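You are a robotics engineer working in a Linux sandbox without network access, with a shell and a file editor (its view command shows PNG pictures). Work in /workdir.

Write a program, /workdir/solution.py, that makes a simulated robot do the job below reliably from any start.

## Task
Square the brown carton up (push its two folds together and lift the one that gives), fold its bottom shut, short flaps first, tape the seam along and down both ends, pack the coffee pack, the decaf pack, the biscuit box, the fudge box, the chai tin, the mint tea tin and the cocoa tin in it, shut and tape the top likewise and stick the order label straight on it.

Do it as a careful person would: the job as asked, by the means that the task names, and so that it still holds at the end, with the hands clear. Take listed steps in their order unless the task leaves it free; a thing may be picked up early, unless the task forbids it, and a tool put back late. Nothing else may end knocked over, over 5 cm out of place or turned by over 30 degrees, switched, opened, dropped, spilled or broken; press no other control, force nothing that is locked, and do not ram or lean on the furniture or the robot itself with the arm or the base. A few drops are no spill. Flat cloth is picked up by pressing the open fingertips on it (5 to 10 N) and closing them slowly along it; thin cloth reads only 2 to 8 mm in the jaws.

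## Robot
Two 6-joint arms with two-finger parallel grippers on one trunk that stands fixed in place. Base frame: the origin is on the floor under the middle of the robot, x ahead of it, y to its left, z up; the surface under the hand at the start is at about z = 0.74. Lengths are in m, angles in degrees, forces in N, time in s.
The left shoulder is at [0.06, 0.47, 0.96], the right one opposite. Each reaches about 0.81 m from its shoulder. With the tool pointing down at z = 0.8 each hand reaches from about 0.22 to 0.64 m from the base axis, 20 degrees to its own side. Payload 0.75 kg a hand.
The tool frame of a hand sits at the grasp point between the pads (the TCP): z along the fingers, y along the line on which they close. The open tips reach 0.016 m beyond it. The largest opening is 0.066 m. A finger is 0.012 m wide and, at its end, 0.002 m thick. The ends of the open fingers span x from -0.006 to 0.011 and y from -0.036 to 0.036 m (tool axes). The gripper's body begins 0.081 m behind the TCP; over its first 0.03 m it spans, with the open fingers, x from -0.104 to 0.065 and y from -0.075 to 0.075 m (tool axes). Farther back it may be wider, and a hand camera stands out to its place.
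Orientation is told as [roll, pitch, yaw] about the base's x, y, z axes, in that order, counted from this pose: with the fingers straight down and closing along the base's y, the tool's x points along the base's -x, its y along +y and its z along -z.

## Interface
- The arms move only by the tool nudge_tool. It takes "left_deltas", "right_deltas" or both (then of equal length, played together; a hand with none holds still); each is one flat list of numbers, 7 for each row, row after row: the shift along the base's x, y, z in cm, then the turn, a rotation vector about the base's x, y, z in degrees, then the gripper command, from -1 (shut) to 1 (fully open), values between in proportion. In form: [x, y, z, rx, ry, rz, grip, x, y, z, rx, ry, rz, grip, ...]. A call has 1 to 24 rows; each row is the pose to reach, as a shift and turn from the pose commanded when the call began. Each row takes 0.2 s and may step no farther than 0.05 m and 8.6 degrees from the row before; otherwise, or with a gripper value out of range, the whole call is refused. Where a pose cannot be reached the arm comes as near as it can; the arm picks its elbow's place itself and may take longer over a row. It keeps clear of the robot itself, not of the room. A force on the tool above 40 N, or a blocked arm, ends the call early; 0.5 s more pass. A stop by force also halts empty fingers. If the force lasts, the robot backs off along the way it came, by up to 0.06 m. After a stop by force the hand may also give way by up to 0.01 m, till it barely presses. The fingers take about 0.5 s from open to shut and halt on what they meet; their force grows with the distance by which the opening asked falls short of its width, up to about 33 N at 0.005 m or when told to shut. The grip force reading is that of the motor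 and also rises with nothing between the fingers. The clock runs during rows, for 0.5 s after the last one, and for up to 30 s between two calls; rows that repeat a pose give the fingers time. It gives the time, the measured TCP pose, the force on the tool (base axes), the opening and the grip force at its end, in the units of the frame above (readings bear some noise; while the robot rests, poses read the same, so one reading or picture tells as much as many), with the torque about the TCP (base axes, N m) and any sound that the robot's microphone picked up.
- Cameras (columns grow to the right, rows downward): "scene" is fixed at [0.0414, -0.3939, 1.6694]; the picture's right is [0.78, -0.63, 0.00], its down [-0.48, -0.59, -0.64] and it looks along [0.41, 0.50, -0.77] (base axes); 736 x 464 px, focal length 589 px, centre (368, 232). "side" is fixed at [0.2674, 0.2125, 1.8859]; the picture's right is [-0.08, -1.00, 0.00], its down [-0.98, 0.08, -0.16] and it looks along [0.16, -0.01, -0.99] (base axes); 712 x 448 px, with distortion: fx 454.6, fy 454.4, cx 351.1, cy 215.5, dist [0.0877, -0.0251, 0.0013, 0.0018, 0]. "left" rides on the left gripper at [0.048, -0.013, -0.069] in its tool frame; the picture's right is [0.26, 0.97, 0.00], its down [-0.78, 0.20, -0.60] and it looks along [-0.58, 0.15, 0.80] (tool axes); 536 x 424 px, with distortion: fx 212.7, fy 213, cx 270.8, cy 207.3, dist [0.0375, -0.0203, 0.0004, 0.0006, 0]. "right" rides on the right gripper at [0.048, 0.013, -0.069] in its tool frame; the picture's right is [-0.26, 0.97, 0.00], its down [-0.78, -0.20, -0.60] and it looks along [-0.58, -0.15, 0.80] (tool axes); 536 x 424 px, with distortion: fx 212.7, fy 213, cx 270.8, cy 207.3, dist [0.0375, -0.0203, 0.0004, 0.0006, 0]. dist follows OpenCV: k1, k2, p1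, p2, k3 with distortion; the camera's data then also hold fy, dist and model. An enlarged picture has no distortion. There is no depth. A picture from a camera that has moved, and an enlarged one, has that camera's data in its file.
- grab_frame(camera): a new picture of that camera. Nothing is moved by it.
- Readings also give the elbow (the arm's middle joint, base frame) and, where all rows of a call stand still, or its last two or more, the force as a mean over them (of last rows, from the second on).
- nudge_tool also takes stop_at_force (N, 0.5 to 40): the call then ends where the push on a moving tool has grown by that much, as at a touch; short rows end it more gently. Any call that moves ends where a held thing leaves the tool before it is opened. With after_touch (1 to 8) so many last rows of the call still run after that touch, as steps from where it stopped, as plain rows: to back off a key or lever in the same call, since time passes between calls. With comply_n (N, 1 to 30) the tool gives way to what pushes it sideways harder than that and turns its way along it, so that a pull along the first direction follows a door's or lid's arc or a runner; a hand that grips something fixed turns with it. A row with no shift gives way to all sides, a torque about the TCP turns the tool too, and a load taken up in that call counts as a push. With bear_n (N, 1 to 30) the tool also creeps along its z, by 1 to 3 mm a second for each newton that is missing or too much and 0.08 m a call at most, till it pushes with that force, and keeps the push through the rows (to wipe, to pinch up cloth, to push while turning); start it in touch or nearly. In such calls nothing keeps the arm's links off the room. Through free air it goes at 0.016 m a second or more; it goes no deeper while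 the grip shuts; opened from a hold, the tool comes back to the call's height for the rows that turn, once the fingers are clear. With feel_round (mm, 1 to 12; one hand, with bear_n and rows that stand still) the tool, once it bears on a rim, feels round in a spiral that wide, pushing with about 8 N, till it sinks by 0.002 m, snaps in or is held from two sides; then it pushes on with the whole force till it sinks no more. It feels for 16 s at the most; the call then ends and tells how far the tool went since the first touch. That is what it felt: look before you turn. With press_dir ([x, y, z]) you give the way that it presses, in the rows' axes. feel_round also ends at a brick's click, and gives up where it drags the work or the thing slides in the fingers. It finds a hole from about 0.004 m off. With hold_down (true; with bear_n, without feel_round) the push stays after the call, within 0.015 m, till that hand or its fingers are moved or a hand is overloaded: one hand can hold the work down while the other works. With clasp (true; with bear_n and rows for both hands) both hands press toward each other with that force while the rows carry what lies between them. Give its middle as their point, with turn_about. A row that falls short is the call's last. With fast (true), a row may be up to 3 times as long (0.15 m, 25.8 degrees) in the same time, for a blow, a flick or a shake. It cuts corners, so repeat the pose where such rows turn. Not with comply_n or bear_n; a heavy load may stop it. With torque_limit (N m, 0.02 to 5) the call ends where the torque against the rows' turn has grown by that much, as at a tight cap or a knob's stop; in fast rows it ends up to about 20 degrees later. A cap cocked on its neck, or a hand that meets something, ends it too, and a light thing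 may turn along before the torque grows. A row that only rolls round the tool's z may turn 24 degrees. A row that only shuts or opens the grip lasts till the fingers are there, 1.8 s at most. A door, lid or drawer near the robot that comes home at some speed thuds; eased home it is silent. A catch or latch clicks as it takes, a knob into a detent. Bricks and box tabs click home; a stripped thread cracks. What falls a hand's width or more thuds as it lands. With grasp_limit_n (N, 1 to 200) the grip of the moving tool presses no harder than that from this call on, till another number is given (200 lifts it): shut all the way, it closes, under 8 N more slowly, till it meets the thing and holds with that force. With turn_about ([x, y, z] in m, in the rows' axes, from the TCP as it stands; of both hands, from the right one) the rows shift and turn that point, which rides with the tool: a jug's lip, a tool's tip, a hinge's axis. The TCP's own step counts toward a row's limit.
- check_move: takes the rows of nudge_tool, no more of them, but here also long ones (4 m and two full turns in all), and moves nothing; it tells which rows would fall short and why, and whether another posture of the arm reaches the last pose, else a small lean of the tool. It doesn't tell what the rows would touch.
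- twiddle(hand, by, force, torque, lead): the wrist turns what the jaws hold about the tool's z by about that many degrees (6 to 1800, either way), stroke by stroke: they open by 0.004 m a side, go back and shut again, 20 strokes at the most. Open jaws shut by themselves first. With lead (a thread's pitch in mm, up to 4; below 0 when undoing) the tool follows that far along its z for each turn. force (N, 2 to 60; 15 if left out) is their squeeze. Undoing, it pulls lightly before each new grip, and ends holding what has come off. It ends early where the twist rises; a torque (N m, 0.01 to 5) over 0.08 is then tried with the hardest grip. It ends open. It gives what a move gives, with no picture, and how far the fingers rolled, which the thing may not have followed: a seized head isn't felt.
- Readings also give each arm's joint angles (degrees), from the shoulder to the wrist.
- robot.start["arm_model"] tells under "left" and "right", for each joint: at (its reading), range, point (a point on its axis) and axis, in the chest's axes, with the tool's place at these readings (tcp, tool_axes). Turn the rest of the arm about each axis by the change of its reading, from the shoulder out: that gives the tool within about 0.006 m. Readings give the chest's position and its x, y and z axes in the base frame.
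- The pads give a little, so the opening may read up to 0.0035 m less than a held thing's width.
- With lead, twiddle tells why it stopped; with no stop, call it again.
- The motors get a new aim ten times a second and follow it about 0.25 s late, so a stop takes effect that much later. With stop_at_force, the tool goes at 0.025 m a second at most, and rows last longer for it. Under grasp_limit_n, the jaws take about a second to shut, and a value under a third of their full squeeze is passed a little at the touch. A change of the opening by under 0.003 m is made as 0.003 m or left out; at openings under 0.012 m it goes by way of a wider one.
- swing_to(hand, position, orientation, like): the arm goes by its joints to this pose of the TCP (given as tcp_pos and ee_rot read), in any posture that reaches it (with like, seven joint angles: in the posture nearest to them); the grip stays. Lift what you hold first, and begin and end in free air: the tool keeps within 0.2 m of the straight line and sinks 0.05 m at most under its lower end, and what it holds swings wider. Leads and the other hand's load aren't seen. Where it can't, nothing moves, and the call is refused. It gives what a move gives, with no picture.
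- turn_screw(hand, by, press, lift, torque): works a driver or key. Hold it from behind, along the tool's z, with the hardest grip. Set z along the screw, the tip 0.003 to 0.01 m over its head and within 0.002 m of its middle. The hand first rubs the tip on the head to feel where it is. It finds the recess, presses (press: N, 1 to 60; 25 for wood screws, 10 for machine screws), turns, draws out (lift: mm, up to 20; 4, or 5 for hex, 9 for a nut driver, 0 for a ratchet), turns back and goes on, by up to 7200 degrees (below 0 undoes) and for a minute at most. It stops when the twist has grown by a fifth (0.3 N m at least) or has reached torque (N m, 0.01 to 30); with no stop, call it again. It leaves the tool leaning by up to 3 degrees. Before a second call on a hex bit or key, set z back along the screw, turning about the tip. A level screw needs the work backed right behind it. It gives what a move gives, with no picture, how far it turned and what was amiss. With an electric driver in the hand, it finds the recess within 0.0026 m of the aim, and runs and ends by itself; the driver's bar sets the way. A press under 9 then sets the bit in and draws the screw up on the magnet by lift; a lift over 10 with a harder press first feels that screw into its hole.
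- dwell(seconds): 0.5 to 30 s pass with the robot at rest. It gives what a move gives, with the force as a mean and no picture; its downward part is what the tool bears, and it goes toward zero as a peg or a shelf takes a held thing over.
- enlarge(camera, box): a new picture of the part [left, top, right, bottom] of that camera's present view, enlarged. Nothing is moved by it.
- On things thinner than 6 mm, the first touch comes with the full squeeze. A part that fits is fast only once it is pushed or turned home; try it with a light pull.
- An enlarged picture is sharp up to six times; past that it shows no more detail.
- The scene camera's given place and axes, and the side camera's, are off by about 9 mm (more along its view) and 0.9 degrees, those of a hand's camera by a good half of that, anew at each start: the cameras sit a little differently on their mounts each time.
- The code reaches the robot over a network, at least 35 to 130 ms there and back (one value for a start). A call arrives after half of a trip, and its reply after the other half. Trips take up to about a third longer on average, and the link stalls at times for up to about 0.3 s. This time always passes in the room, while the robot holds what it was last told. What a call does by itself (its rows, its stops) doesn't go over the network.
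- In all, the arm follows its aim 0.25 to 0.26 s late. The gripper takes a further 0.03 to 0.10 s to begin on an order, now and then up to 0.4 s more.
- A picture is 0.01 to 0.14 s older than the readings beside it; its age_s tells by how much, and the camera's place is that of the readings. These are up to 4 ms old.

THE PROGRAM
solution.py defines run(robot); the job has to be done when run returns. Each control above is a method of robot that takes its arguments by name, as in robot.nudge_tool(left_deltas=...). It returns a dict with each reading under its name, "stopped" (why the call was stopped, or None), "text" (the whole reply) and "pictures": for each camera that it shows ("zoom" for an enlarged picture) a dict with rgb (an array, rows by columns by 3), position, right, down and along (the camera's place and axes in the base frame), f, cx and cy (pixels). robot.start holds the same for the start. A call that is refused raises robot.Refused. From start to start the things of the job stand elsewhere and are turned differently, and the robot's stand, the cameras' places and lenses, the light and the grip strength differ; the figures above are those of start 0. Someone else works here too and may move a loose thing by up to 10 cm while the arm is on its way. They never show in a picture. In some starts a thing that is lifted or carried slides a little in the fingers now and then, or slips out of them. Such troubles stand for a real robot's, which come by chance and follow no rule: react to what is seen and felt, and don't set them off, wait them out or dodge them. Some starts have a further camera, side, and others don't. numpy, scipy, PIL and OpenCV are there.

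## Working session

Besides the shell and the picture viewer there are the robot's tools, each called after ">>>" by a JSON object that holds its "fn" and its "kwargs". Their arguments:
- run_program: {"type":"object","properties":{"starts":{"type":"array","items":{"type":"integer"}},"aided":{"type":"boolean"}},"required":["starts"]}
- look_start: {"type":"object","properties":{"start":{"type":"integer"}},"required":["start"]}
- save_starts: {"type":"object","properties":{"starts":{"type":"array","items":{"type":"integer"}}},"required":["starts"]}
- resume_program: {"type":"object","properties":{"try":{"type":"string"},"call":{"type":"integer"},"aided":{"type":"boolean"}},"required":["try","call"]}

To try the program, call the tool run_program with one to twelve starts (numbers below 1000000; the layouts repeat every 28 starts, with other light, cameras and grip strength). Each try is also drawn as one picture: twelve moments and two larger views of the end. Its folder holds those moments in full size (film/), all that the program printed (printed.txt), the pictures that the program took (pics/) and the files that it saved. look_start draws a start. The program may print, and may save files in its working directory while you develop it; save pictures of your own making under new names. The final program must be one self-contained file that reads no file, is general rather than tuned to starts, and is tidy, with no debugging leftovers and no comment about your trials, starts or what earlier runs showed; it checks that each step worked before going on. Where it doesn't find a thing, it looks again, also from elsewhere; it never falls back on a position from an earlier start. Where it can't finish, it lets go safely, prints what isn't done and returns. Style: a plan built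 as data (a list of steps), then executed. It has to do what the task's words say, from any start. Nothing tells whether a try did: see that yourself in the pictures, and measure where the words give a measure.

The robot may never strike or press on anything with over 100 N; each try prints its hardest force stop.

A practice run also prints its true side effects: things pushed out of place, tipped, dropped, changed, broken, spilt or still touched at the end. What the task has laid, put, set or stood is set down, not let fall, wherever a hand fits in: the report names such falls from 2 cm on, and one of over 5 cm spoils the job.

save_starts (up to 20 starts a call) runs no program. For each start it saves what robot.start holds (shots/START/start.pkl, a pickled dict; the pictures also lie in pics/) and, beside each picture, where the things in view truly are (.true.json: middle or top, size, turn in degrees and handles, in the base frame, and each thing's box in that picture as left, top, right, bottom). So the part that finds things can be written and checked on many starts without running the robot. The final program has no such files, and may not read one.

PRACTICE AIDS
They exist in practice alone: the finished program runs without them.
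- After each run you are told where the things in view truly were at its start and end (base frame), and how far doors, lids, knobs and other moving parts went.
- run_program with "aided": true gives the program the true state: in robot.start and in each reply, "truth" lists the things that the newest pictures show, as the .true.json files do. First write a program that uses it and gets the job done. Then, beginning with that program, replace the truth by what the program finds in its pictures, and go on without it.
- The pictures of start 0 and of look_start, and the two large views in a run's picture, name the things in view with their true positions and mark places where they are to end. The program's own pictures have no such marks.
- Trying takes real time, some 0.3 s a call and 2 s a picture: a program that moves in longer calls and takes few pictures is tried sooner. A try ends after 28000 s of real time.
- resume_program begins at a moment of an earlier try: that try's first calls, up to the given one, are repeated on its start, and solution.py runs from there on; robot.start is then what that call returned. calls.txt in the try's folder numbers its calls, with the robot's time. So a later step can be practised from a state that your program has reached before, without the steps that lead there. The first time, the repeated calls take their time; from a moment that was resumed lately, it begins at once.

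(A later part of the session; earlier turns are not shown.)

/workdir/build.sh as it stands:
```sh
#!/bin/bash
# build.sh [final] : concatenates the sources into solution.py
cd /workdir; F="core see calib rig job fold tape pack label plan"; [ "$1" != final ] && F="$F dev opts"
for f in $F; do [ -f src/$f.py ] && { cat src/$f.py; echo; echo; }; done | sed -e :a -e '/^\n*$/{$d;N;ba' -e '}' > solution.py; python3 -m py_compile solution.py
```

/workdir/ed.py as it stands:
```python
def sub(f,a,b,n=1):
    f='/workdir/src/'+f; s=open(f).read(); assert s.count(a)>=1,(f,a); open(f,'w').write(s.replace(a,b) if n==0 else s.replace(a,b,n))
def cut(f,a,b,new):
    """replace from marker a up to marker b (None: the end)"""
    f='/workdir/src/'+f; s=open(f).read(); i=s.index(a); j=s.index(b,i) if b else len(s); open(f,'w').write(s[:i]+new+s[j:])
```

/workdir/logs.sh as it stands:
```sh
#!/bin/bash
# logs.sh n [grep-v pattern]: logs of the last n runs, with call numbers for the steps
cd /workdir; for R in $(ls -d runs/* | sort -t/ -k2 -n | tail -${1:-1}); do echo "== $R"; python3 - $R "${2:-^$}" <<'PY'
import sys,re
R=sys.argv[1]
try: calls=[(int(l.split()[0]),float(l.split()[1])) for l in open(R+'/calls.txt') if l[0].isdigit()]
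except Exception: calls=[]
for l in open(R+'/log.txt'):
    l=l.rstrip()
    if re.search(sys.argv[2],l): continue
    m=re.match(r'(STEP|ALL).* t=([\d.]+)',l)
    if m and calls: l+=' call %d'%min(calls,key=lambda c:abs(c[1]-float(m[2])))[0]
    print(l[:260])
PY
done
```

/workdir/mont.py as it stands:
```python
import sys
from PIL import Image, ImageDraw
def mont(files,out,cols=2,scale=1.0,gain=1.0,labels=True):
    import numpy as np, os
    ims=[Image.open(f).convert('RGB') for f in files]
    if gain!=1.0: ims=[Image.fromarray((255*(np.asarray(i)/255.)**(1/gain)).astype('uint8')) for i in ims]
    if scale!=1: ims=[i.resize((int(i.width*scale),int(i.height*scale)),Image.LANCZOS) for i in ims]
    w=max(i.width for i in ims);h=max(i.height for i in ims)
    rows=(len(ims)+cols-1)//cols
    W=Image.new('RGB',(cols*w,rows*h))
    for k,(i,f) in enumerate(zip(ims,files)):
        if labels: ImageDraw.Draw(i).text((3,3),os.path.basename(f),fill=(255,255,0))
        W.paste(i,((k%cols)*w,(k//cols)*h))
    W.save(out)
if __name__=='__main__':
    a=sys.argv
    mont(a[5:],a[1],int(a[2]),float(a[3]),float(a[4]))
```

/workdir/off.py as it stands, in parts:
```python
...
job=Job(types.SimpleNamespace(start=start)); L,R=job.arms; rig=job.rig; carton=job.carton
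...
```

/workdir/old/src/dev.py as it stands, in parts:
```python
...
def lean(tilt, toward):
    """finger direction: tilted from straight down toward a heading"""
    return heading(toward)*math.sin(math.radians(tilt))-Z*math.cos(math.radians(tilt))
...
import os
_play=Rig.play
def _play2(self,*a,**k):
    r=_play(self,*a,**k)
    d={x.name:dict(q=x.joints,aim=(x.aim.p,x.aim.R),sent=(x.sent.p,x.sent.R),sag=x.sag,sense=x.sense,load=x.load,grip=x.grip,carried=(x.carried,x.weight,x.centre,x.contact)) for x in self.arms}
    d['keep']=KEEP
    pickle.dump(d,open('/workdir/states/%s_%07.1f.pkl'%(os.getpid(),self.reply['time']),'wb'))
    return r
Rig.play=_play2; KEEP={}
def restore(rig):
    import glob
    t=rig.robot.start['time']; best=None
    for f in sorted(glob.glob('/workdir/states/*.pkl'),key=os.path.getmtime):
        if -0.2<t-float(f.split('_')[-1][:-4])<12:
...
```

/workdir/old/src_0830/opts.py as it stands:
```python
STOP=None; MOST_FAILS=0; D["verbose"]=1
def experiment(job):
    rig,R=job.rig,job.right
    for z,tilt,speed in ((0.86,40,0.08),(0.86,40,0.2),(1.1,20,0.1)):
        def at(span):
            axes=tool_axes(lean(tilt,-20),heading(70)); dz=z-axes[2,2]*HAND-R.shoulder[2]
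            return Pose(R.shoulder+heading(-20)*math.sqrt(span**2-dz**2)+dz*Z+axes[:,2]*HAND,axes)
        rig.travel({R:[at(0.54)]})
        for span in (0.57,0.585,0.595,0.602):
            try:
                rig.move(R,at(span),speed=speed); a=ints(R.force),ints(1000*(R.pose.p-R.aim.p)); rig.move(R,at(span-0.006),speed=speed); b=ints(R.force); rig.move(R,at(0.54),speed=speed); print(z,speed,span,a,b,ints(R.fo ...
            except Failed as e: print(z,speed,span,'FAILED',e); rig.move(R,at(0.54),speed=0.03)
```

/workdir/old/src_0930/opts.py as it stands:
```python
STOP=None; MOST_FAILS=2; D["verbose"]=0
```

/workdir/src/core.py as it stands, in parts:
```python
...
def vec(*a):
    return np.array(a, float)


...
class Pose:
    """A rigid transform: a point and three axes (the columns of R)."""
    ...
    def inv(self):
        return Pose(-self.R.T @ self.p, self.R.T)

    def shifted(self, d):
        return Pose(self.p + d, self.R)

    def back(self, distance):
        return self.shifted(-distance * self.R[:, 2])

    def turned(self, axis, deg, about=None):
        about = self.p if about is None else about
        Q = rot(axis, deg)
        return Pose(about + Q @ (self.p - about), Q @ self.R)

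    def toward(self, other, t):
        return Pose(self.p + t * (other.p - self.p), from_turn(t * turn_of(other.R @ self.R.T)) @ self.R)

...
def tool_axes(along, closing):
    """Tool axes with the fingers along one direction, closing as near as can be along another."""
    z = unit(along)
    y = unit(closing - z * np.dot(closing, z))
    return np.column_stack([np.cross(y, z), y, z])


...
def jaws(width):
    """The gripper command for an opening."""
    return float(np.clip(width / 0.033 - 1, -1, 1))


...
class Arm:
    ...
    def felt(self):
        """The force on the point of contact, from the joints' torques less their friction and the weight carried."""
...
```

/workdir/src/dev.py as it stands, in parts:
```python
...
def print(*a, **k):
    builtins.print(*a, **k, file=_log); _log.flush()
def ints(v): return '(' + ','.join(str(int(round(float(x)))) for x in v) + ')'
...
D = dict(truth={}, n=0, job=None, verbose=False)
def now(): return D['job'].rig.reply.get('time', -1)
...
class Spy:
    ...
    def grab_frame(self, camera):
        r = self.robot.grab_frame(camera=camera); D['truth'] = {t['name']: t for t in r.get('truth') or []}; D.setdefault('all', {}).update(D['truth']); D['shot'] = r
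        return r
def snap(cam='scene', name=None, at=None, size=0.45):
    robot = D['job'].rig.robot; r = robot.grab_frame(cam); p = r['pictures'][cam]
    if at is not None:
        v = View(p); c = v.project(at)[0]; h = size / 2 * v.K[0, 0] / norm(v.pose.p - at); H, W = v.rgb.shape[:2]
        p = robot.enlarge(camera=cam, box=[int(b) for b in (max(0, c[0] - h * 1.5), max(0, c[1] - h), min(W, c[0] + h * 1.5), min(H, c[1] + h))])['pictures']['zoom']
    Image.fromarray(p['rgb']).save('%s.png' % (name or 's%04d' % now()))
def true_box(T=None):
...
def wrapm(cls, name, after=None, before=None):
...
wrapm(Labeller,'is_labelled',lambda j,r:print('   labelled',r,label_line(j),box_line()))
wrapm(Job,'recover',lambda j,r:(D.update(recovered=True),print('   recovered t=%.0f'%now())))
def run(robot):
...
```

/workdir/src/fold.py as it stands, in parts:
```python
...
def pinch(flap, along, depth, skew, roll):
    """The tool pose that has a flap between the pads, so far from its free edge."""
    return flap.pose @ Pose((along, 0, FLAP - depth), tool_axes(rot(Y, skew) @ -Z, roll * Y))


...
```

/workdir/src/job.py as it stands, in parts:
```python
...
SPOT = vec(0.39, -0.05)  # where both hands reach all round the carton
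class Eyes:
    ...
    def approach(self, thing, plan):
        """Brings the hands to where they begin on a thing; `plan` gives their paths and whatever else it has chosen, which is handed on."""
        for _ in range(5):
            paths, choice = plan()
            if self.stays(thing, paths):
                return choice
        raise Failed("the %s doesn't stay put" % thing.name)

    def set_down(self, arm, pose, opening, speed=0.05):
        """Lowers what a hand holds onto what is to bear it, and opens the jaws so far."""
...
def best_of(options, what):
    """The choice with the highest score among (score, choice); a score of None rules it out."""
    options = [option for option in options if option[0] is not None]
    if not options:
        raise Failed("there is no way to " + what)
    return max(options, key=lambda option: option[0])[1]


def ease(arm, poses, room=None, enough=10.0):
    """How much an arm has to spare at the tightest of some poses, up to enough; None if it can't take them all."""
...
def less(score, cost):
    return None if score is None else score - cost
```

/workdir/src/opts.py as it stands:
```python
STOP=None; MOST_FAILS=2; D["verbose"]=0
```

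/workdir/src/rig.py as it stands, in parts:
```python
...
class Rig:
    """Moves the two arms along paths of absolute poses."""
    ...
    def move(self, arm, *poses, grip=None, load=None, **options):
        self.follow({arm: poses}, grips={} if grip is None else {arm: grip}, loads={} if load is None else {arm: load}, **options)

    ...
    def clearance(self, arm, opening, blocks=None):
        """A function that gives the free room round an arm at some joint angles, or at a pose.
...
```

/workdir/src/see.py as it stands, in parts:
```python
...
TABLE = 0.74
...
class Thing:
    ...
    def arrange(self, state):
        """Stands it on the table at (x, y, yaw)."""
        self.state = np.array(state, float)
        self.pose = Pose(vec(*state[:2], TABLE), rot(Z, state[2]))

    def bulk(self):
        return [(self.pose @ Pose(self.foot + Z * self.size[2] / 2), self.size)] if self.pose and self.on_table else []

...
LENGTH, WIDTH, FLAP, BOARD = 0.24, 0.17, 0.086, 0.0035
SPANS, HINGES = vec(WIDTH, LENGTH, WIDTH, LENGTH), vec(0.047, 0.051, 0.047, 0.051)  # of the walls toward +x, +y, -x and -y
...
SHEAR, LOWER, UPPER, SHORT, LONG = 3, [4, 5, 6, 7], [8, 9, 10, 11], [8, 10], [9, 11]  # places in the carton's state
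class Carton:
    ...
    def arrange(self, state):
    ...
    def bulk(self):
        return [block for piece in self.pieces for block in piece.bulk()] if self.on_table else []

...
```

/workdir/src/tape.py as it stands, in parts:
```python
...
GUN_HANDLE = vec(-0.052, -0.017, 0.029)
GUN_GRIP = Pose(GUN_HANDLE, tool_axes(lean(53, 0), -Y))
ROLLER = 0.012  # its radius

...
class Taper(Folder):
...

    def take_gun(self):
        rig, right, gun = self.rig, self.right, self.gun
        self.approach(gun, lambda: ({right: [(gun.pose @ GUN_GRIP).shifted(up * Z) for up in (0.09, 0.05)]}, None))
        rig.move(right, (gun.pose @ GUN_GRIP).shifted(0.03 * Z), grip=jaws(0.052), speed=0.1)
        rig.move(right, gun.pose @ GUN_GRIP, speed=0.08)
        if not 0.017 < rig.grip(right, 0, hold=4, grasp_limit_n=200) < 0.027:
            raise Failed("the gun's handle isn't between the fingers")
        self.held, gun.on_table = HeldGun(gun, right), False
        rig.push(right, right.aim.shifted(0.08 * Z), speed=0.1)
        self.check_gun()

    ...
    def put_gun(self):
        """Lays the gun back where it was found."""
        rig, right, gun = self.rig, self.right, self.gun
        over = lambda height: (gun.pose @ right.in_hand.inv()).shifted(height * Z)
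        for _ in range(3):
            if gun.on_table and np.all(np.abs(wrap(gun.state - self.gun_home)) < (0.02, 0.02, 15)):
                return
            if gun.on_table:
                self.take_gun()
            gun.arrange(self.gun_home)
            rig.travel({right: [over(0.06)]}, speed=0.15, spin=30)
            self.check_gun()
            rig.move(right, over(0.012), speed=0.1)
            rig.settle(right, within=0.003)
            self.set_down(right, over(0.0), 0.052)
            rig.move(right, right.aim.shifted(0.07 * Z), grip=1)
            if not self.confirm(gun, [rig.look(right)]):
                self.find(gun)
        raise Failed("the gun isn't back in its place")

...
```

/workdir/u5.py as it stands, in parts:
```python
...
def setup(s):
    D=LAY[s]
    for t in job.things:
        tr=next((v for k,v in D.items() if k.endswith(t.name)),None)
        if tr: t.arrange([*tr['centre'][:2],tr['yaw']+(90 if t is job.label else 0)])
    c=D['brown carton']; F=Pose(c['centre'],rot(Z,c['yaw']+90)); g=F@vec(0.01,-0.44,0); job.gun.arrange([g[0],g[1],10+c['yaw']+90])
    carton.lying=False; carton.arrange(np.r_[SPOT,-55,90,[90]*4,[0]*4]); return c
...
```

View /workdir/v/a.png

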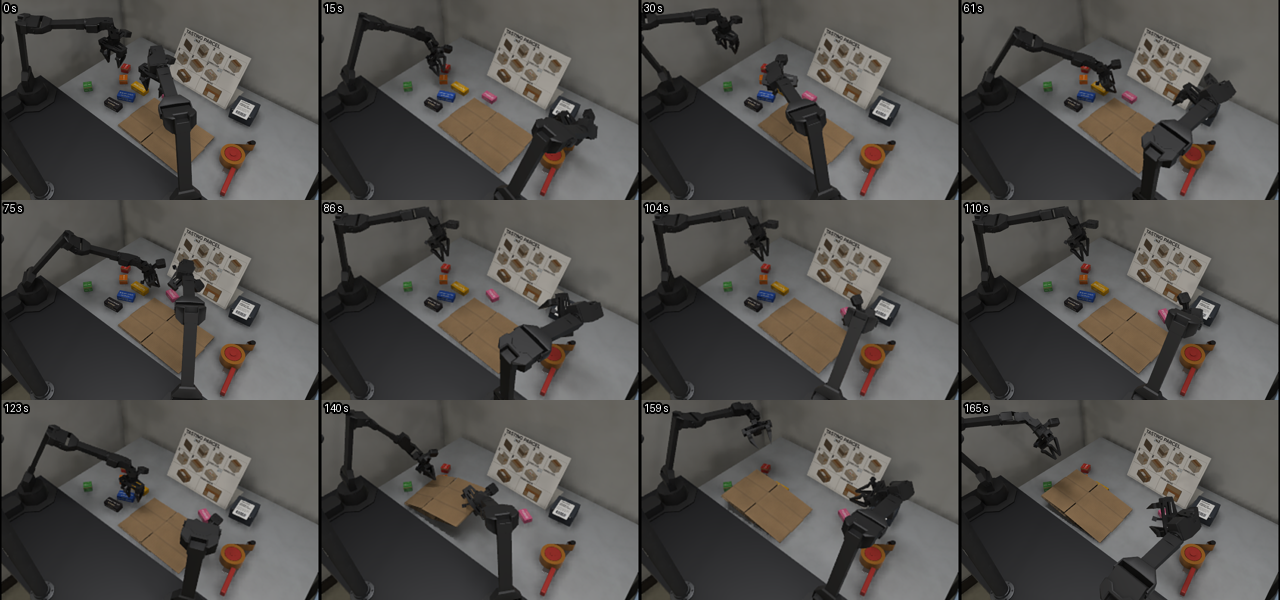

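```bash
cd /workdir; cat >> /tmp/e.py <<'EOF'
EOF
cat > /tmp/e.py <<'EOF'
from ed import *
sub('dev.py',"wrapm(Job,'recover'",'''_play=Rig.play
def _play2(self,rows,touching=(),**o):
    n=D.get('trace')
    if not n or not touching: return _play(self,rows,touching,**o)
    for k in range(0,len(next(iter(rows.values()))),n):
        _play(self,{a:r[k:k+n] for a,r in rows.items()},touching,**o); self.robot.grab_frame('scene'); b=true_box()
        s='   t=%.1f'%now()
        for a in touching: s+=' %s tip%s e%s F%s'%(a.name[0],ints(1000*(a.pose@vec(0.0025,0,0.016))),ints(1000*(a.pose.p-a.aim.p)),ints(a.felt()))
        print(s,b and 'box%s x%s phi%.0f %s'%(ints(1000*b[0].p),ints(100*b[0].R[:,0]),b[1],' '.join('%s%s=%d'%(k[0],k[-1],v) for k,v in b[2].items() if abs(v)>2)))
        if D.get('snaps'): snap('scene',None,D['job'].carton.pose.p,0.4)
Rig.play=_play2
wrapm(Job,'recover\'''')
cut('tape.py','GUN_GRIP = ','ROLLER = ','GUN_GRIP = Pose(GUN_HANDLE, tool_axes(lean(48, 0), -Y))\n')
cut('tape.py','    def take_gun(self):','        if not 0.017','''    def over_gun(self, pose):
        """The hand's poses, by height, over its pose at the lying gun; a little askew if the wrist can't turn so far."""
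        over = lambda twist: lambda height: pose.turned(Z, twist).shifted(height * Z)
        return best_of([(less(ease(self.right, [over(twist)(0.09), over(twist)(0)], enough=3), abs(twist) / 10), over(twist))
                        for twist in range(-12, 13, 2)], "reach the gun")

    def take_gun(self):
        rig, right, gun = self.rig, self.right, self.gun
        over = lambda height: self.over_gun(gun.pose @ GUN_GRIP)(height)
        self.approach(gun, lambda: ({right: [over(0.09), over(0.05)]}, None))
        rig.move(right, over(0.03), grip=jaws(0.052), speed=0.1)
        rig.move(right, over(0.0), speed=0.08)
''')
cut('tape.py','        over = lambda height: (gun.pose @ right.in_hand','        for _ in range(3):\n            if gun.on_table and','''        over = lambda height: self.over_gun(gun.pose @ Pose(-self.held.state[0] * X) @ GUN_GRIP)(height)
''')
sub('tape.py','self.set_down(right, over(0.0), 0.052)','self.set_down(right, over(0.002), 0.052)')
sub('tape.py','rig.move(right, over(0.012), speed=0.1)','rig.move(right, over(0.018), speed=0.1)')
EOF
PYTHONPATH=. python3 /tmp/e.py; echo 'STOP=(3,0); MOST_FAILS=0; D["verbose"]=0; D["trace"]=2; D["snaps"]=1' > src/opts.py; ./build.sh
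```

```text
(no output)
```

>>> {"fn": "resume_program", "kwargs": {"try": "124_start3", "call": 73, "aided": true}}

```text
start 3: the program ran to its end; ended at 200 s after 161 calls; force stops 0; side effects: none; picture: runs/125_start3/film.png
truly, at the start (base frame, m): brown carton middle [0.382, -0.042, 0.742], turned -93.0 degrees; coffee pack middle [0.33, 0.193, 0.757], turned 96.0 degrees; brown carton inside top [0.338, -0.04, 0.828], turned -93.0 degrees; decaf pack middle [0.42, 0.185, 0.757], turned 114.0 degrees; biscuit box middle [0.516, 0.173, 0.755], turned -90.0 degrees; fudge box middle [0.572, 0.002, 0.754], turned -92.0 degrees; chai tin middle [0.589, 0.359, 0.758], turned 19.0 degrees; mint tea tin middle [0.331, 0.407, 0.758], turned -38.0 degrees; cocoa tin middle [0.508, 0.296, 0.758], turned 43.0 degrees; order label middle [0.7, -0.373, 0.815], turned -84.0 degrees; brown carton left wall middle [0.384, -0.007, 0.749], turned to 2.0 degrees (shut 90.0, open 0.0); brown carton front bottom flap middle [0.288, -0.038, 0.742], turned to 0.0 degrees (shut 90.0, open 0.0); brown carton left bottom flap middle [0.294, -0.003, 0.749], turned to 0.0 degrees (shut 90.0, open 0.0); brown carton back wall middle [0.374, -0.212, 0.752], turned to 178.0 degrees (shut 90.0, open 0.0); brown carton back bottom flap middle [0.28, -0.208, 0.752], turned to 0.0 degrees (shut 90.0, open 0.0); brown carton left top flap middle [0.474, -0.012, 0.749], turned to 0.0 degrees (shut 90.0, open 0.0)
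truly, at the end (base frame, m): coffee pack middle [0.351, 0.318, 0.757], turned 83.0 degrees; brown carton inside top [0.361, 0.148, 0.829], turned -98.0 degrees; decaf pack middle [0.427, 0.308, 0.757], turned 143.0 degrees; biscuit box middle [0.558, 0.295, 0.755], turned -104.0 degrees; fudge box middle [0.587, -0.225, 0.754], turned -119.0 degrees; chai tin middle [0.593, 0.372, 0.758], turned 14.0 degrees; mint tea tin middle [0.331, 0.407, 0.758], turned -38.0 degrees; cocoa tin middle [0.51, 0.326, 0.758], turned 51.0 degrees; order label middle [0.7, -0.373, 0.815], turned -84.0 degrees; brown carton left bottom flap middle [0.321, 0.189, 0.748], turned to 0.3 degrees (shut 90.0, open 0.0); brown carton front bottom flap middle [0.312, 0.154, 0.742], turned to 0.0 degrees (shut 90.0, open 0.0); brown carton left wall middle [0.41, 0.177, 0.749], turned to 2.0 degrees (shut 90.0, open 0.0); red tape gun middle [0.414, -0.476, 0.769], turned 10.0 degrees; brown carton left top flap middle [0.499, 0.165, 0.748], turned to 0.4 degrees (shut 90.0, open 0.0); brown carton back bottom flap middle [0.29, -0.014, 0.751], turned to 0.3 degrees (shut 90.0, open 0.0); brown carton front top flap middle [0.498, 0.13, 0.742], turned to -0.0 degrees (shut 90.0, open 0.0)
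truly, parts that move: brown carton left wall turns from 90 (shut) to 0 (open) degrees: 2 at the start, 2 to 2.1 on the way, 2 at the end; brown carton front bottom flap turns from 90 (shut) to 0 (open) degrees: 0 at the start, -0.1 to 0 on the way, 0 at the end; brown carton left bottom flap turns from 90 (shut) to 0 (open) degrees: 0 at the start, 0 to 0.4 on the way, 0.3 at the end; brown carton back wall turns from 90 (shut) to 0 (open) degrees: 178 at the start, 177.9 to 178 on the way, 178 at the end; brown carton back bottom flap turns from 90 (shut) to 0 (open) degrees: 0 at the start, 0 to 0.3 on the way, 0.3 at the end; brown carton left top flap turns from 90 (shut) to 0 (open) degrees: 0 at the start, 0 to 0.4 on the way, 0.4 at the end; brown carton front top flap turns from 90 (shut) to 0 (open) degrees: 0 at the start, 0 to 0 on the way, -0 at the end; brown carton back top flap turns from 90 (shut) to 0 (open) degrees: 0 at the start, 0 to 0 on the way, 0 at the end
```

```bash
cd /workdir; ./logs.sh 1 | head -40; ls runs/125_start3/s*.png | tr '\n' ' '
```

```text
== runs/125_start3
resume (np.float64(0.0), (2, 0))
STEP 2.0 square  t=118.2 call 73
   t=124.0 l tip(390,88,820) e(1,0,0) F(-6,6,2) box(378,-127,747) x(5,100,0) phi2
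   t=125.6 l tip(390,88,820) e(1,0,0) F(-5,6,2) box(378,-127,747) x(5,100,0) phi2
   t=131.2 l tip(387,84,740) e(-1,2,-3) F(-6,6,1) r tip(373,-302,753) e(0,1,-1) F(3,2,-9) box(378,-127,747) x(5,100,0) phi2
   t=132.5 l tip(387,84,740) e(-1,4,-2) F(-7,7,6) r tip(372,-299,753) e(-1,-1,0) F(1,0,-9) box(378,-127,747) x(5,100,0) phi2
   t=134.1 l tip(385,81,740) e(-3,1,-2) F(-6,11,3) r tip(373,-296,753) e(0,3,0) F(2,0,-10) box(378,-126,747) x(5,100,0) phi2
   t=135.6 l tip(386,81,740) e(-3,0,-2) F(-6,17,8) r tip(373,-296,753) e(1,3,-1) F(4,-7,-11) box(379,-126,747) x(5,100,0) phi2
   t=137.2 l tip(387,80,740) e(-2,0,-2) F(-1,17,8) r tip(376,-296,754) e(3,2,0) F(7,-12,-11) box(381,-127,747) x(4,100,0) phi2
   t=138.7 l tip(387,80,740) e(-2,0,-2) F(-3,17,7) r tip(374,-297,763) e(1,1,-1) F(-1,-14,6) box(380,-127,752) x(5,100,-2) phi2
   t=140.2 l tip(387,80,740) e(-1,0,-2) F(-4,17,8) r tip(373,-296,785) e(0,0,0) F(-4,-15,7) box(379,-126,763) x(5,100,-8) phi2
   t=141.8 l tip(387,80,740) e(-1,0,-2) F(-4,18,9) r tip(375,-294,803) e(1,-3,-1) F(-5,-18,9) box(380,-125,771) x(4,99,-12) phi2
   t=143.2 l tip(387,80,740) e(-1,0,-2) F(-4,17,7) r tip(376,-292,820) e(2,-7,-4) F(-6,-20,9) box(381,-124,779) x(4,99,-16) phi2
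   t=144.7 l tip(387,81,740) e(-1,0,-2) F(-4,14,4) r tip(377,-284,841) e(3,-7,-2) F(-4,-16,8) box(381,-120,794) x(4,97,-23) phi2
   t=146.3 l tip(387,78,740) e(-2,-2,-2) F(7,0,2) r tip(372,-260,860) e(-2,6,-1) F(-4,-5,9) box(381,-117,814) x(4,94,-33) phi2
   t=147.7 l tip(381,72,740) e(-7,-8,-2) F(8,-5,-1) r tip(368,-243,875) e(-6,11,-2) F(-3,-3,7) box(377,-117,827) x(3,92,-40) phi2
   t=149.2 l tip(381,72,741) e(-8,-8,-1) F(7,-4,0) r tip(369,-231,890) e(-6,9,-2) F(-5,-4,6) box(377,-113,836) x(3,90,-44) phi2
   t=150.6 l tip(379,73,740) e(-9,-7,-2) F(6,-5,-1) r tip(370,-220,900) e(-6,9,-2) F(-5,-4,5) box(377,-108,843) x(3,88,-47) phi2
   t=152.1 l tip(380,73,741) e(-8,-7,-1) F(6,-5,-4) r tip(370,-205,912) e(-6,7,-2) F(-4,-4,5) box(377,-103,850) x(3,86,-51) phi2
   t=153.7 l tip(383,68,755) e(-5,-7,-1) F(6,-5,-2) r tip(373,-184,920) e(-4,7,-4) F(0,1,-2) box(379,-92,855) x(3,84,-54) phi2
   t=155.1 l tip(384,68,765) e(-4,-6,-2) F(4,-3,0) r tip(372,-168,925) e(-6,5,-6) F(-2,0,-1) box(379,-77,856) x(3,84,-54) phi2
   t=156.7 l tip(385,72,781) e(-3,-6,0) F(5,-3,-1) r tip(373,-146,928) e(-6,3,-8) F(-2,0,-1) box(380,-57,856) x(3,84,-54) phi2
   t=158.2 l tip(386,78,794) e(-2,-6,-1) F(4,-3,-1) r tip(376,-124,925) e(-4,2,-12) F(-1,-2,-5) box(381,-36,854) x(4,85,-53) phi2
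   t=159.8 l tip(386,87,806) e(-3,-4,-1) F(4,-2,-2) r tip(376,-107,920) e(-5,-1,-15) F(0,2,-7) box(383,-18,853) x(5,85,-52) phi2
   t=161.3 l tip(390,140,823) e(-1,-1,1) F(2,0,-3) box(383,-17,853) x(5,85,-52) phi2
   t=162.8 l tip(392,200,853) e(-2,-1,1) F(2,1,-3) box(383,-17,853) x(5,85,-52) phi2
   t=164.0 l tip(395,229,870) e(0,-2,3) F(5,1,-3) box(383,-17,853) x(5,85,-52) phi2
   t=165.4 r tip(375,-88,914) e(-6,-1,-15) F(0,-1,-6) box(385,2,850) x(6,86,-51) phi2
   t=167.0 r tip(376,-70,906) e(-6,-1,-17) F(-2,-1,-4) box(388,23,845) x(7,87,-49) phi2
   t=168.4 r tip(376,-53,897) e(-7,-2,-18) F(-1,-2,-5) box(391,42,842) x(9,88,-47) phi2
   t=169.9 r tip(377,-32,881) e(-7,-2,-18) F(-2,-1,-5) box(395,66,834) x(10,90,-43) phi2
   t=171.1 r tip(377,-22,874) e(-7,-2,-18) F(-1,-1,-5) box(398,78,830) x(12,90,-41) phi2
   t=181.2 r tip(383,-41,889) e(-1,-3,-18) F(1,-1,3) box(399,78,828) x(11,91,-40) phi2
   t=182.7 r tip(382,-67,907) e(-1,-3,-14) F(2,0,3) box(399,76,826) x(11,92,-39) phi2
   t=184.1 r tip(381,-93,921) e(-1,-1,-11) F(1,0,4) box(394,58,747) x(13,99,0) phi2
   t=185.6 r tip(381,-122,929) e(1,-1,-8) F(2,1,4) box(394,58,747) x(13,99,0) phi2
   t=187.0 r tip(381,-150,933) e(2,0,-3) F(1,1,0) box(394,58,747) x(13,99,0) phi2
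   watch t=199 m0.97 q0.96 n4 est (396,59,747) y-8 sh2 U(0,0,0,0) | err(2,1,0) -0.2 up(10,-1,0) phi2
STEP 2.1 check false t=198.7 call 230
runs/125_start3/s0124.png runs/125_start3/s0125.png runs/125_start3/s0131.png runs/125_start3/s0132.png runs/125_start3/s0134.png runs/125_start3/s0135.png runs/125_start3/s0137.png runs/125_start3/s0138.png runs/125_start3/s0140.png runs/125_start3/s0141.png runs/125_start3/s0143.png runs/125_start3/s0144.png runs/125_start3/s0146.png runs/125_start3/s0147.png runs/125_start3/s0149.png runs/125_start3/s0150.png runs/125_start3/s0152.png runs/125_start3/s0153.png runs/125_start3/s0155.png runs/125_start3/s0156.png runs/125_start3/s0158.png runs/125_start3/s0159.png runs/125_start3/s0161.png runs/125_start3/s0162.png runs/125_start3/s0164.png runs/125_start3/s0165.png runs/125_start3/s0167.png runs/125_start3/s0168.png runs/125_start3/s0169.png runs/125_start3/s0171.png runs/125_start3/s0181.png runs/125_start3/s0182.png runs/125_start3/s0184.png runs/125_start3/s0185.png runs/125_start3/s0187.png runs/125_start3/s0198.png 
```

```bash
cd /workdir; grep -A3 "STEP 3.0" runs/124_start[01]/log.txt | grep watch | cut -c1-150; echo 'STOP=(4,0); MOST_FAILS=0; D["verbose"]=0; D["trace"]=3; D["snaps"]=1' > src/opts.py; ./build.sh
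```

```text
runs/124_start0/log.txt-   watch t=109 m0.98 q0.91 n2 est (397,-31,877) y93 sh92 U(4,0,3,1) | err(-6,-1,1) 0.2 up(0,0,-10) phi87 
runs/124_start0/log.txt-   watch t=125 m0.98 q0.90 n2 est (389,-53,877) y90 sh93 U(3,-1,3,1) | err(-6,-1,1) 0.3 up(0,0,-10) phi86 
runs/124_start1/log.txt-   watch t=102 m0.98 q0.93 n2 est (394,-58,877) y88 sh93 U(1,2,4,2) | err(0,1,1) 0.1 up(0,0,-10) phi87 
```

>>> {"fn": "resume_program", "kwargs": {"try": "124_start2", "call": 42, "aided": true}}

```text
start 2: the program ran to its end; ended at 116 s after 54 calls; force stops 0; side effects: none; picture: runs/126_start2/film.png
truly, at the start (base frame, m): brown carton middle [0.438, -0.018, 0.742], turned -89.0 degrees; coffee pack middle [0.412, 0.181, 0.757], turned 102.0 degrees; brown carton inside top [0.394, -0.018, 0.828], turned -89.0 degrees; decaf pack middle [0.637, 0.222, 0.757], turned 70.0 degrees; biscuit box middle [0.528, 0.225, 0.755], turned -124.0 degrees; fudge box middle [0.63, 0.378, 0.754], turned -68.0 degrees; chai tin middle [0.314, 0.175, 0.758], turned 170.0 degrees; mint tea tin middle [0.36, 0.369, 0.758], turned 5.0 degrees; cocoa tin middle [0.479, 0.333, 0.758], turned -6.0 degrees; order label middle [0.686, -0.296, 0.815], turned -106.0 degrees; brown carton left bottom flap middle [0.348, 0.017, 0.749], turned to 0.0 degrees (shut 90.0, open 0.0); brown carton front bottom flap middle [0.344, -0.019, 0.742], turned to 0.0 degrees (shut 90.0, open 0.0); brown carton left wall middle [0.438, 0.018, 0.749], turned to 2.0 degrees (shut 90.0, open 0.0); brown carton back bottom flap middle [0.346, -0.188, 0.752], turned to 0.0 degrees (shut 90.0, open 0.0); brown carton back wall middle [0.44, -0.187, 0.752], turned to 178.0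 degrees (shut 90.0, open 0.0); brown carton left top flap middle [0.528, 0.019, 0.749], turned to 0.0 degrees (shut 90.0, open 0.0)
truly, at the end (base frame, m): brown carton middle [0.329, -0.02, 0.876], turned -75.0 degrees; coffee pack middle [0.414, 0.189, 0.757], turned 101.0 degrees; brown carton inside top [0.413, 0.003, 0.921], turned -75.0 degrees; decaf pack middle [0.637, 0.222, 0.757], turned 70.0 degrees; biscuit box middle [0.528, 0.225, 0.755], turned -124.0 degrees; fudge box middle [0.63, 0.378, 0.754], turned -68.0 degrees; chai tin middle [0.314, 0.175, 0.758], turned 170.0 degrees; mint tea tin middle [0.36, 0.369, 0.758], turned 5.0 degrees; cocoa tin middle [0.479, 0.333, 0.758], turned -6.0 degrees; order label middle [0.686, -0.296, 0.815], turned -106.0 degrees; brown carton left bottom flap middle [0.384, 0.107, 0.966], turned to -0.9 degrees (shut 90.0, open 0.0); brown carton right bottom flap middle [0.447, -0.129, 0.966], turned to -0.0 degrees (shut 90.0, open 0.0); brown carton left wall middle [0.384, 0.107, 0.876], turned to 80.3 degrees (shut 90.0, open 0.0); brown carton front bottom flap middle [0.329, -0.02, 0.97], turned to 0.0 degrees (shut 90.0, open 0.0); brown carton back bottom flap middle [0.501, -0.002, 0.97], turned to 0.9 degrees (shut 90.0, open 0.0); brown carton right wall middle [0.447, -0.129, 0.876], turned to 80.3 degrees (shut 90.0, open 0.0)
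truly, parts that move: brown carton left bottom flap turns from 90 (shut) to 0 (open) degrees: 0 at the start, -0.9 to 0.2 on the way, -0.9 at the end; brown carton front bottom flap turns from 90 (shut) to 0 (open) degrees: 0 at the start, 0 to 0 on the way, 0 at the end; brown carton left wall turns from 90 (shut) to 0 (open) degrees: 2 at the start, 2 to 135 on the way, 80.3 at the end; brown carton back bottom flap turns from 90 (shut) to 0 (open) degrees: 0 at the start, -2.1 to 1.6 on the way, 0.9 at the end; brown carton back wall turns from 90 (shut) to 0 (open) degrees: 178 at the start, 45 to 178 on the way, 99.7 at the end; brown carton left top flap turns from 90 (shut) to 0 (open) degrees: 0 at the start, 0 to 0 on the way, -0 at the end; brown carton front top flap turns from 90 (shut) to 0 (open) degrees: 0 at the start, 0 to 0 on the way, 0 at the end; brown carton back top flap turns from 90 (shut) to 0 (open) degrees: 0 at the start, 0 to 0 on the way, 0 at the end
```

```bash
cd /workdir; ./logs.sh 1 | head -40; R=runs/126_start2; python3 mont.py v/a.png 4 0.42 1.3 $(ls $R/s*.png | awk 'NR>1' | head -12)
```

```text
== runs/126_start2
resume (np.float64(0.0), (3, 0))
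STEP 3.0 stand_up  t=87.8 call 42
   t=94.8 l tip(313,-22,912) e(1,0,-3) F(2,-5,0) box(447,-53,827) x(7,100,0) phi80
   t=96.1 l tip(313,-23,912) e(1,-1,-3) F(2,-5,0) box(447,-53,827) x(7,100,0) phi80
   t=97.9 l tip(315,-24,962) e(0,-1,-5) F(0,-1,-8) box(437,-55,861) x(8,100,1) phi80
   t=99.4 l tip(327,-26,997) e(1,-2,-5) F(1,-1,-7) box(433,-56,879) x(7,100,1) phi80
   t=101.0 l tip(341,-28,1026) e(2,-3,-6) F(1,-1,-7) box(429,-58,894) x(7,100,-1) phi80
   t=102.6 l tip(367,-31,1062) e(3,-2,-8) F(0,-1,-5) box(422,-59,913) x(6,100,-2) phi80
   t=104.3 l tip(400,-35,1085) e(2,-4,-7) F(-7,7,-2) box(415,-63,926) x(5,100,-3) phi80
   t=105.9 l tip(437,-36,1081) e(3,-2,-6) F(-7,7,-2) box(410,-63,924) x(3,100,-3) phi80
   t=107.6 l tip(469,-38,1049) e(2,-1,-7) F(-8,7,-2) box(401,-64,904) x(3,100,-3) phi80
   t=109.2 l tip(479,-40,1013) e(2,-2,13) F(3,-5,8) box(395,-66,879) x(2,100,-3) phi80
   t=111.2 l tip(482,-38,1010) e(5,0,10) F(4,-3,7) box(384,-66,877) x(1,100,0) phi80
   watch t=115 m0.98 q0.94 n2 est (412,-12,877) y105 sh99 U(5,0,4,2) | err(-3,-1,1) 0.1 up(0,0,-10) phi80
STEP 4.0 stop t=115.0 call 92
```

View /workdir/v/a.png

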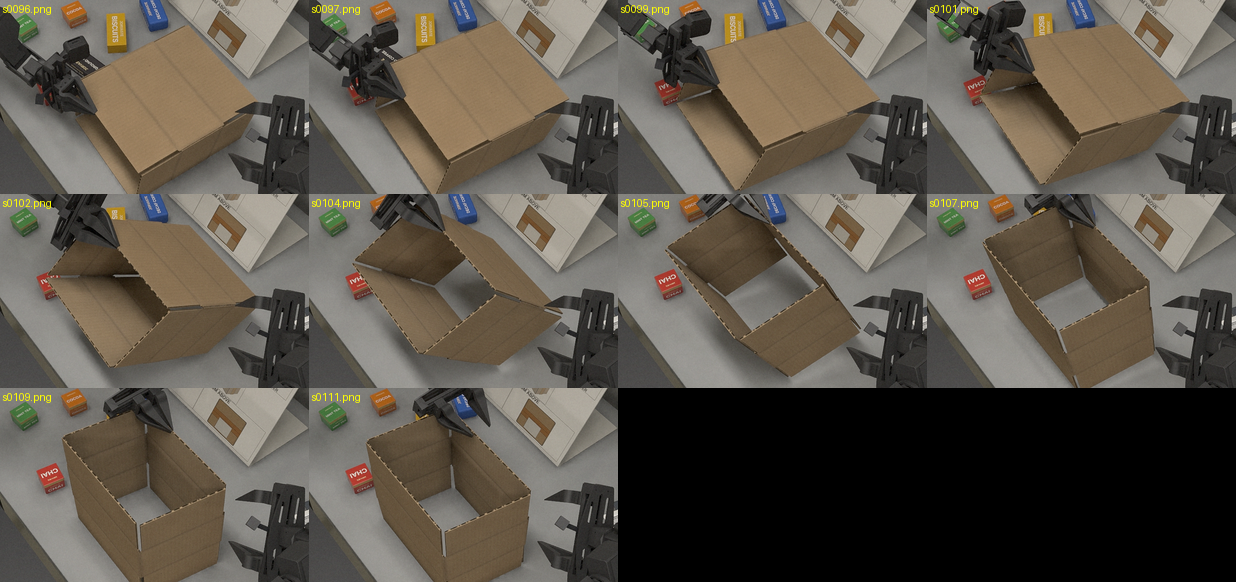

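```bash
cd /workdir; cat > u10.py <<'EOF'
from u5 import *
end = Pose(vec(*SPOT, TABLE + HINGES[1] + FLAP), np.column_stack([Y, X, -Z]))
half = vec(LENGTH / 2 + BOARD, WIDTH / 2 + BOARD, HINGES[1] + FLAP)
def way():
    poses = [carton.pose.toward(end, t) for t in np.linspace(0, 1, 17)]
    return [Pose(vec(*pose.p[:2], TABLE + np.abs(pose.R[2]) @ half + 0.04), pose.R) for pose in poses] + [end]
hover = lambda pose, distance: pose.back(distance).shifted(0.02 * Z)
for s in (0,1,2,3,4,5,6,7,8,9,11,12,13):
    c=setup(s); carton.lying=True; carton.arrange(np.r_[c['centre'][:2],c['yaw']+90,90,np.zeros(8)]); out=[]
    flap=LOWER[1]; blocks=[b for k,p in enumerate(carton.pieces) if k not in (flap,1) for b in p.bulk()]
    for arm in job.arms:
        room=rig.clearance(arm,0.045,blocks)
        for along,skew,roll in product((0,0.025,0.06),(0,15,30,45,52,60,75),(1,-1)):
            pose=pinch(carton.pieces[flap],-arm.side*along,0.012,-arm.side*skew,roll)
            poses=[p@carton.pose.inv()@pose for p in way()]
            e=ease(arm,[hover(pose,0.06)]+poses+[poses[-1].back(0.06)],enough=30)
            if e: out.append((min(e,10)-skew/10-40*along,'%s%d/%d/%d:e%d,r%d'%(arm.name[0],1000*along,skew,roll,e,1000*min(room(p) for p in (pose,pose.back(0.03),hover(pose,0.045),pose.back(0.06))))))
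    print(s,ints(carton.state[:3]*vec(1000,1000,1)),*[o[1] for o in sorted(out,reverse=True)[:9]])
EOF
python3 u10.py
```

```text
0 (450,115,0) l25/60/-1:e12,r1 r0/75/1:e13,r-20 l0/75/-1:e18,r-20 l0/60/-1:e8,r-13 l60/60/-1:e16,r4 r0/45/-1:e6,r8 r25/75/1:e15,r-8 l25/75/-1:e18,r-8 r0/30/-1:e3,r28
1 (408,33,12) r25/60/1:e11,r1 r0/60/1:e8,r-13 r0/75/1:e20,r-20 r60/60/1:e16,r4 r25/75/1:e20,r-8 r0/30/-1:e3,r28 r60/75/1:e21,r-11 r60/15/-1:e3,r27 r25/30/-1:e3,r13
2 (438,-18,1) r0/75/1:e16,r-20 l0/75/-1:e16,r-20 r25/75/1:e16,r-8 l25/75/-1:e16,r-8 r0/30/-1:e3,r28 r60/75/1:e16,r-11 l60/75/-1:e16,r-11 r60/15/-1:e3,r27 r25/30/-1:e3,r13
3 (382,-42,-3) l0/75/-1:e12,r-20 l25/75/-1:e14,r-8 r0/30/-1:e3,r28 l60/75/-1:e15,r-11 r0/75/1:e7,r-20 r60/15/-1:e3,r27 r25/75/1:e7,r-8 r25/30/-1:e3,r13 r0/45/-1:e3,r8
4 (400,-85,0) r0/75/1:e16,r-20 r25/75/1:e16,r-8 r0/30/-1:e3,r28 r60/75/1:e16,r-11 l60/75/-1:e10,r-11 l25/75/-1:e8,r-8 r60/15/-1:e3,r27 l0/75/-1:e6,r-20 r25/30/-1:e3,r13
5 (404,20,22) r0/52/1:e14,r-12 r0/60/1:e17,r-13 r25/52/1:e16,r9 r60/45/1:e12,r19 r25/60/1:e20,r1 r0/75/1:e26,r-20 r60/52/1:e16,r12 r25/45/1:e7,r13 r60/60/1:e21,r4
6 (500,-35,0) r25/30/-1:e10,r13 r60/30/-1:e12,r12 r0/30/-1:e6,r28 r0/75/1:e30,r-20 l0/75/-1:e18,r-20 r25/60/1:e9,r1 r60/60/1:e13,r4 r25/75/1:e30,r-8 l25/75/-1:e23,r-8
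7 (432,75,4) r0/75/1:e18,r-20 l0/75/-1:e16,r-20 r25/75/1:e19,r-8 l25/75/-1:e16,r-8 r0/30/-1:e3,r28 r60/75/1:e20,r-11 l60/75/-1:e16,r-11 r60/15/-1:e3,r27 r25/30/-1:e3,r13
8 (364,62,3) r0/30/-1:e3,r28 r0/75/1:e7,r-20 r25/75/1:e8,r-8 r60/15/-1:e3,r27 r25/30/-1:e3,r13 r60/75/1:e9,r-11 r0/45/-1:e3,r8 r60/30/-1:e3,r12 l25/45/1:e3,r-10
9 (413,19,-1) r0/75/1:e11,r-20 l0/75/-1:e16,r-20 r25/75/1:e13,r-8 l25/75/-1:e16,r-8 r0/30/-1:e3,r28 r60/75/1:e16,r-11 l60/75/-1:e16,r-11 r60/15/-1:e3,r27 r25/30/-1:e3,r13
11 (450,-85,0) r0/75/1:e18,r-20 l0/75/-1:e15,r-20 r60/60/1:e13,r4 r25/75/1:e18,r-8 l25/75/-1:e17,r-8 r0/30/-1:e3,r28 r25/60/1:e7,r1 r60/75/1:e18,r-11 l60/75/-1:e18,r-11
12 (404,-45,3) r0/75/1:e16,r-20 r25/75/1:e16,r-8 r0/30/-1:e3,r28 r60/75/1:e16,r-11 r60/15/-1:e3,r27 r25/30/-1:e3,r13 l60/75/-1:e8,r-11 r60/30/-1:e3,r12 l25/45/1:e3,r-10
13 (450,15,0) r0/75/1:e18,r-20 l0/75/-1:e18,r-20 r25/75/1:e18,r-8 l25/75/-1:e18,r-8 r0/30/-1:e3,r28 r60/75/1:e18,r-11 l60/75/-1:e18,r-11 r60/15/-1:e3,r27 r25/30/-1:e3,r13
```

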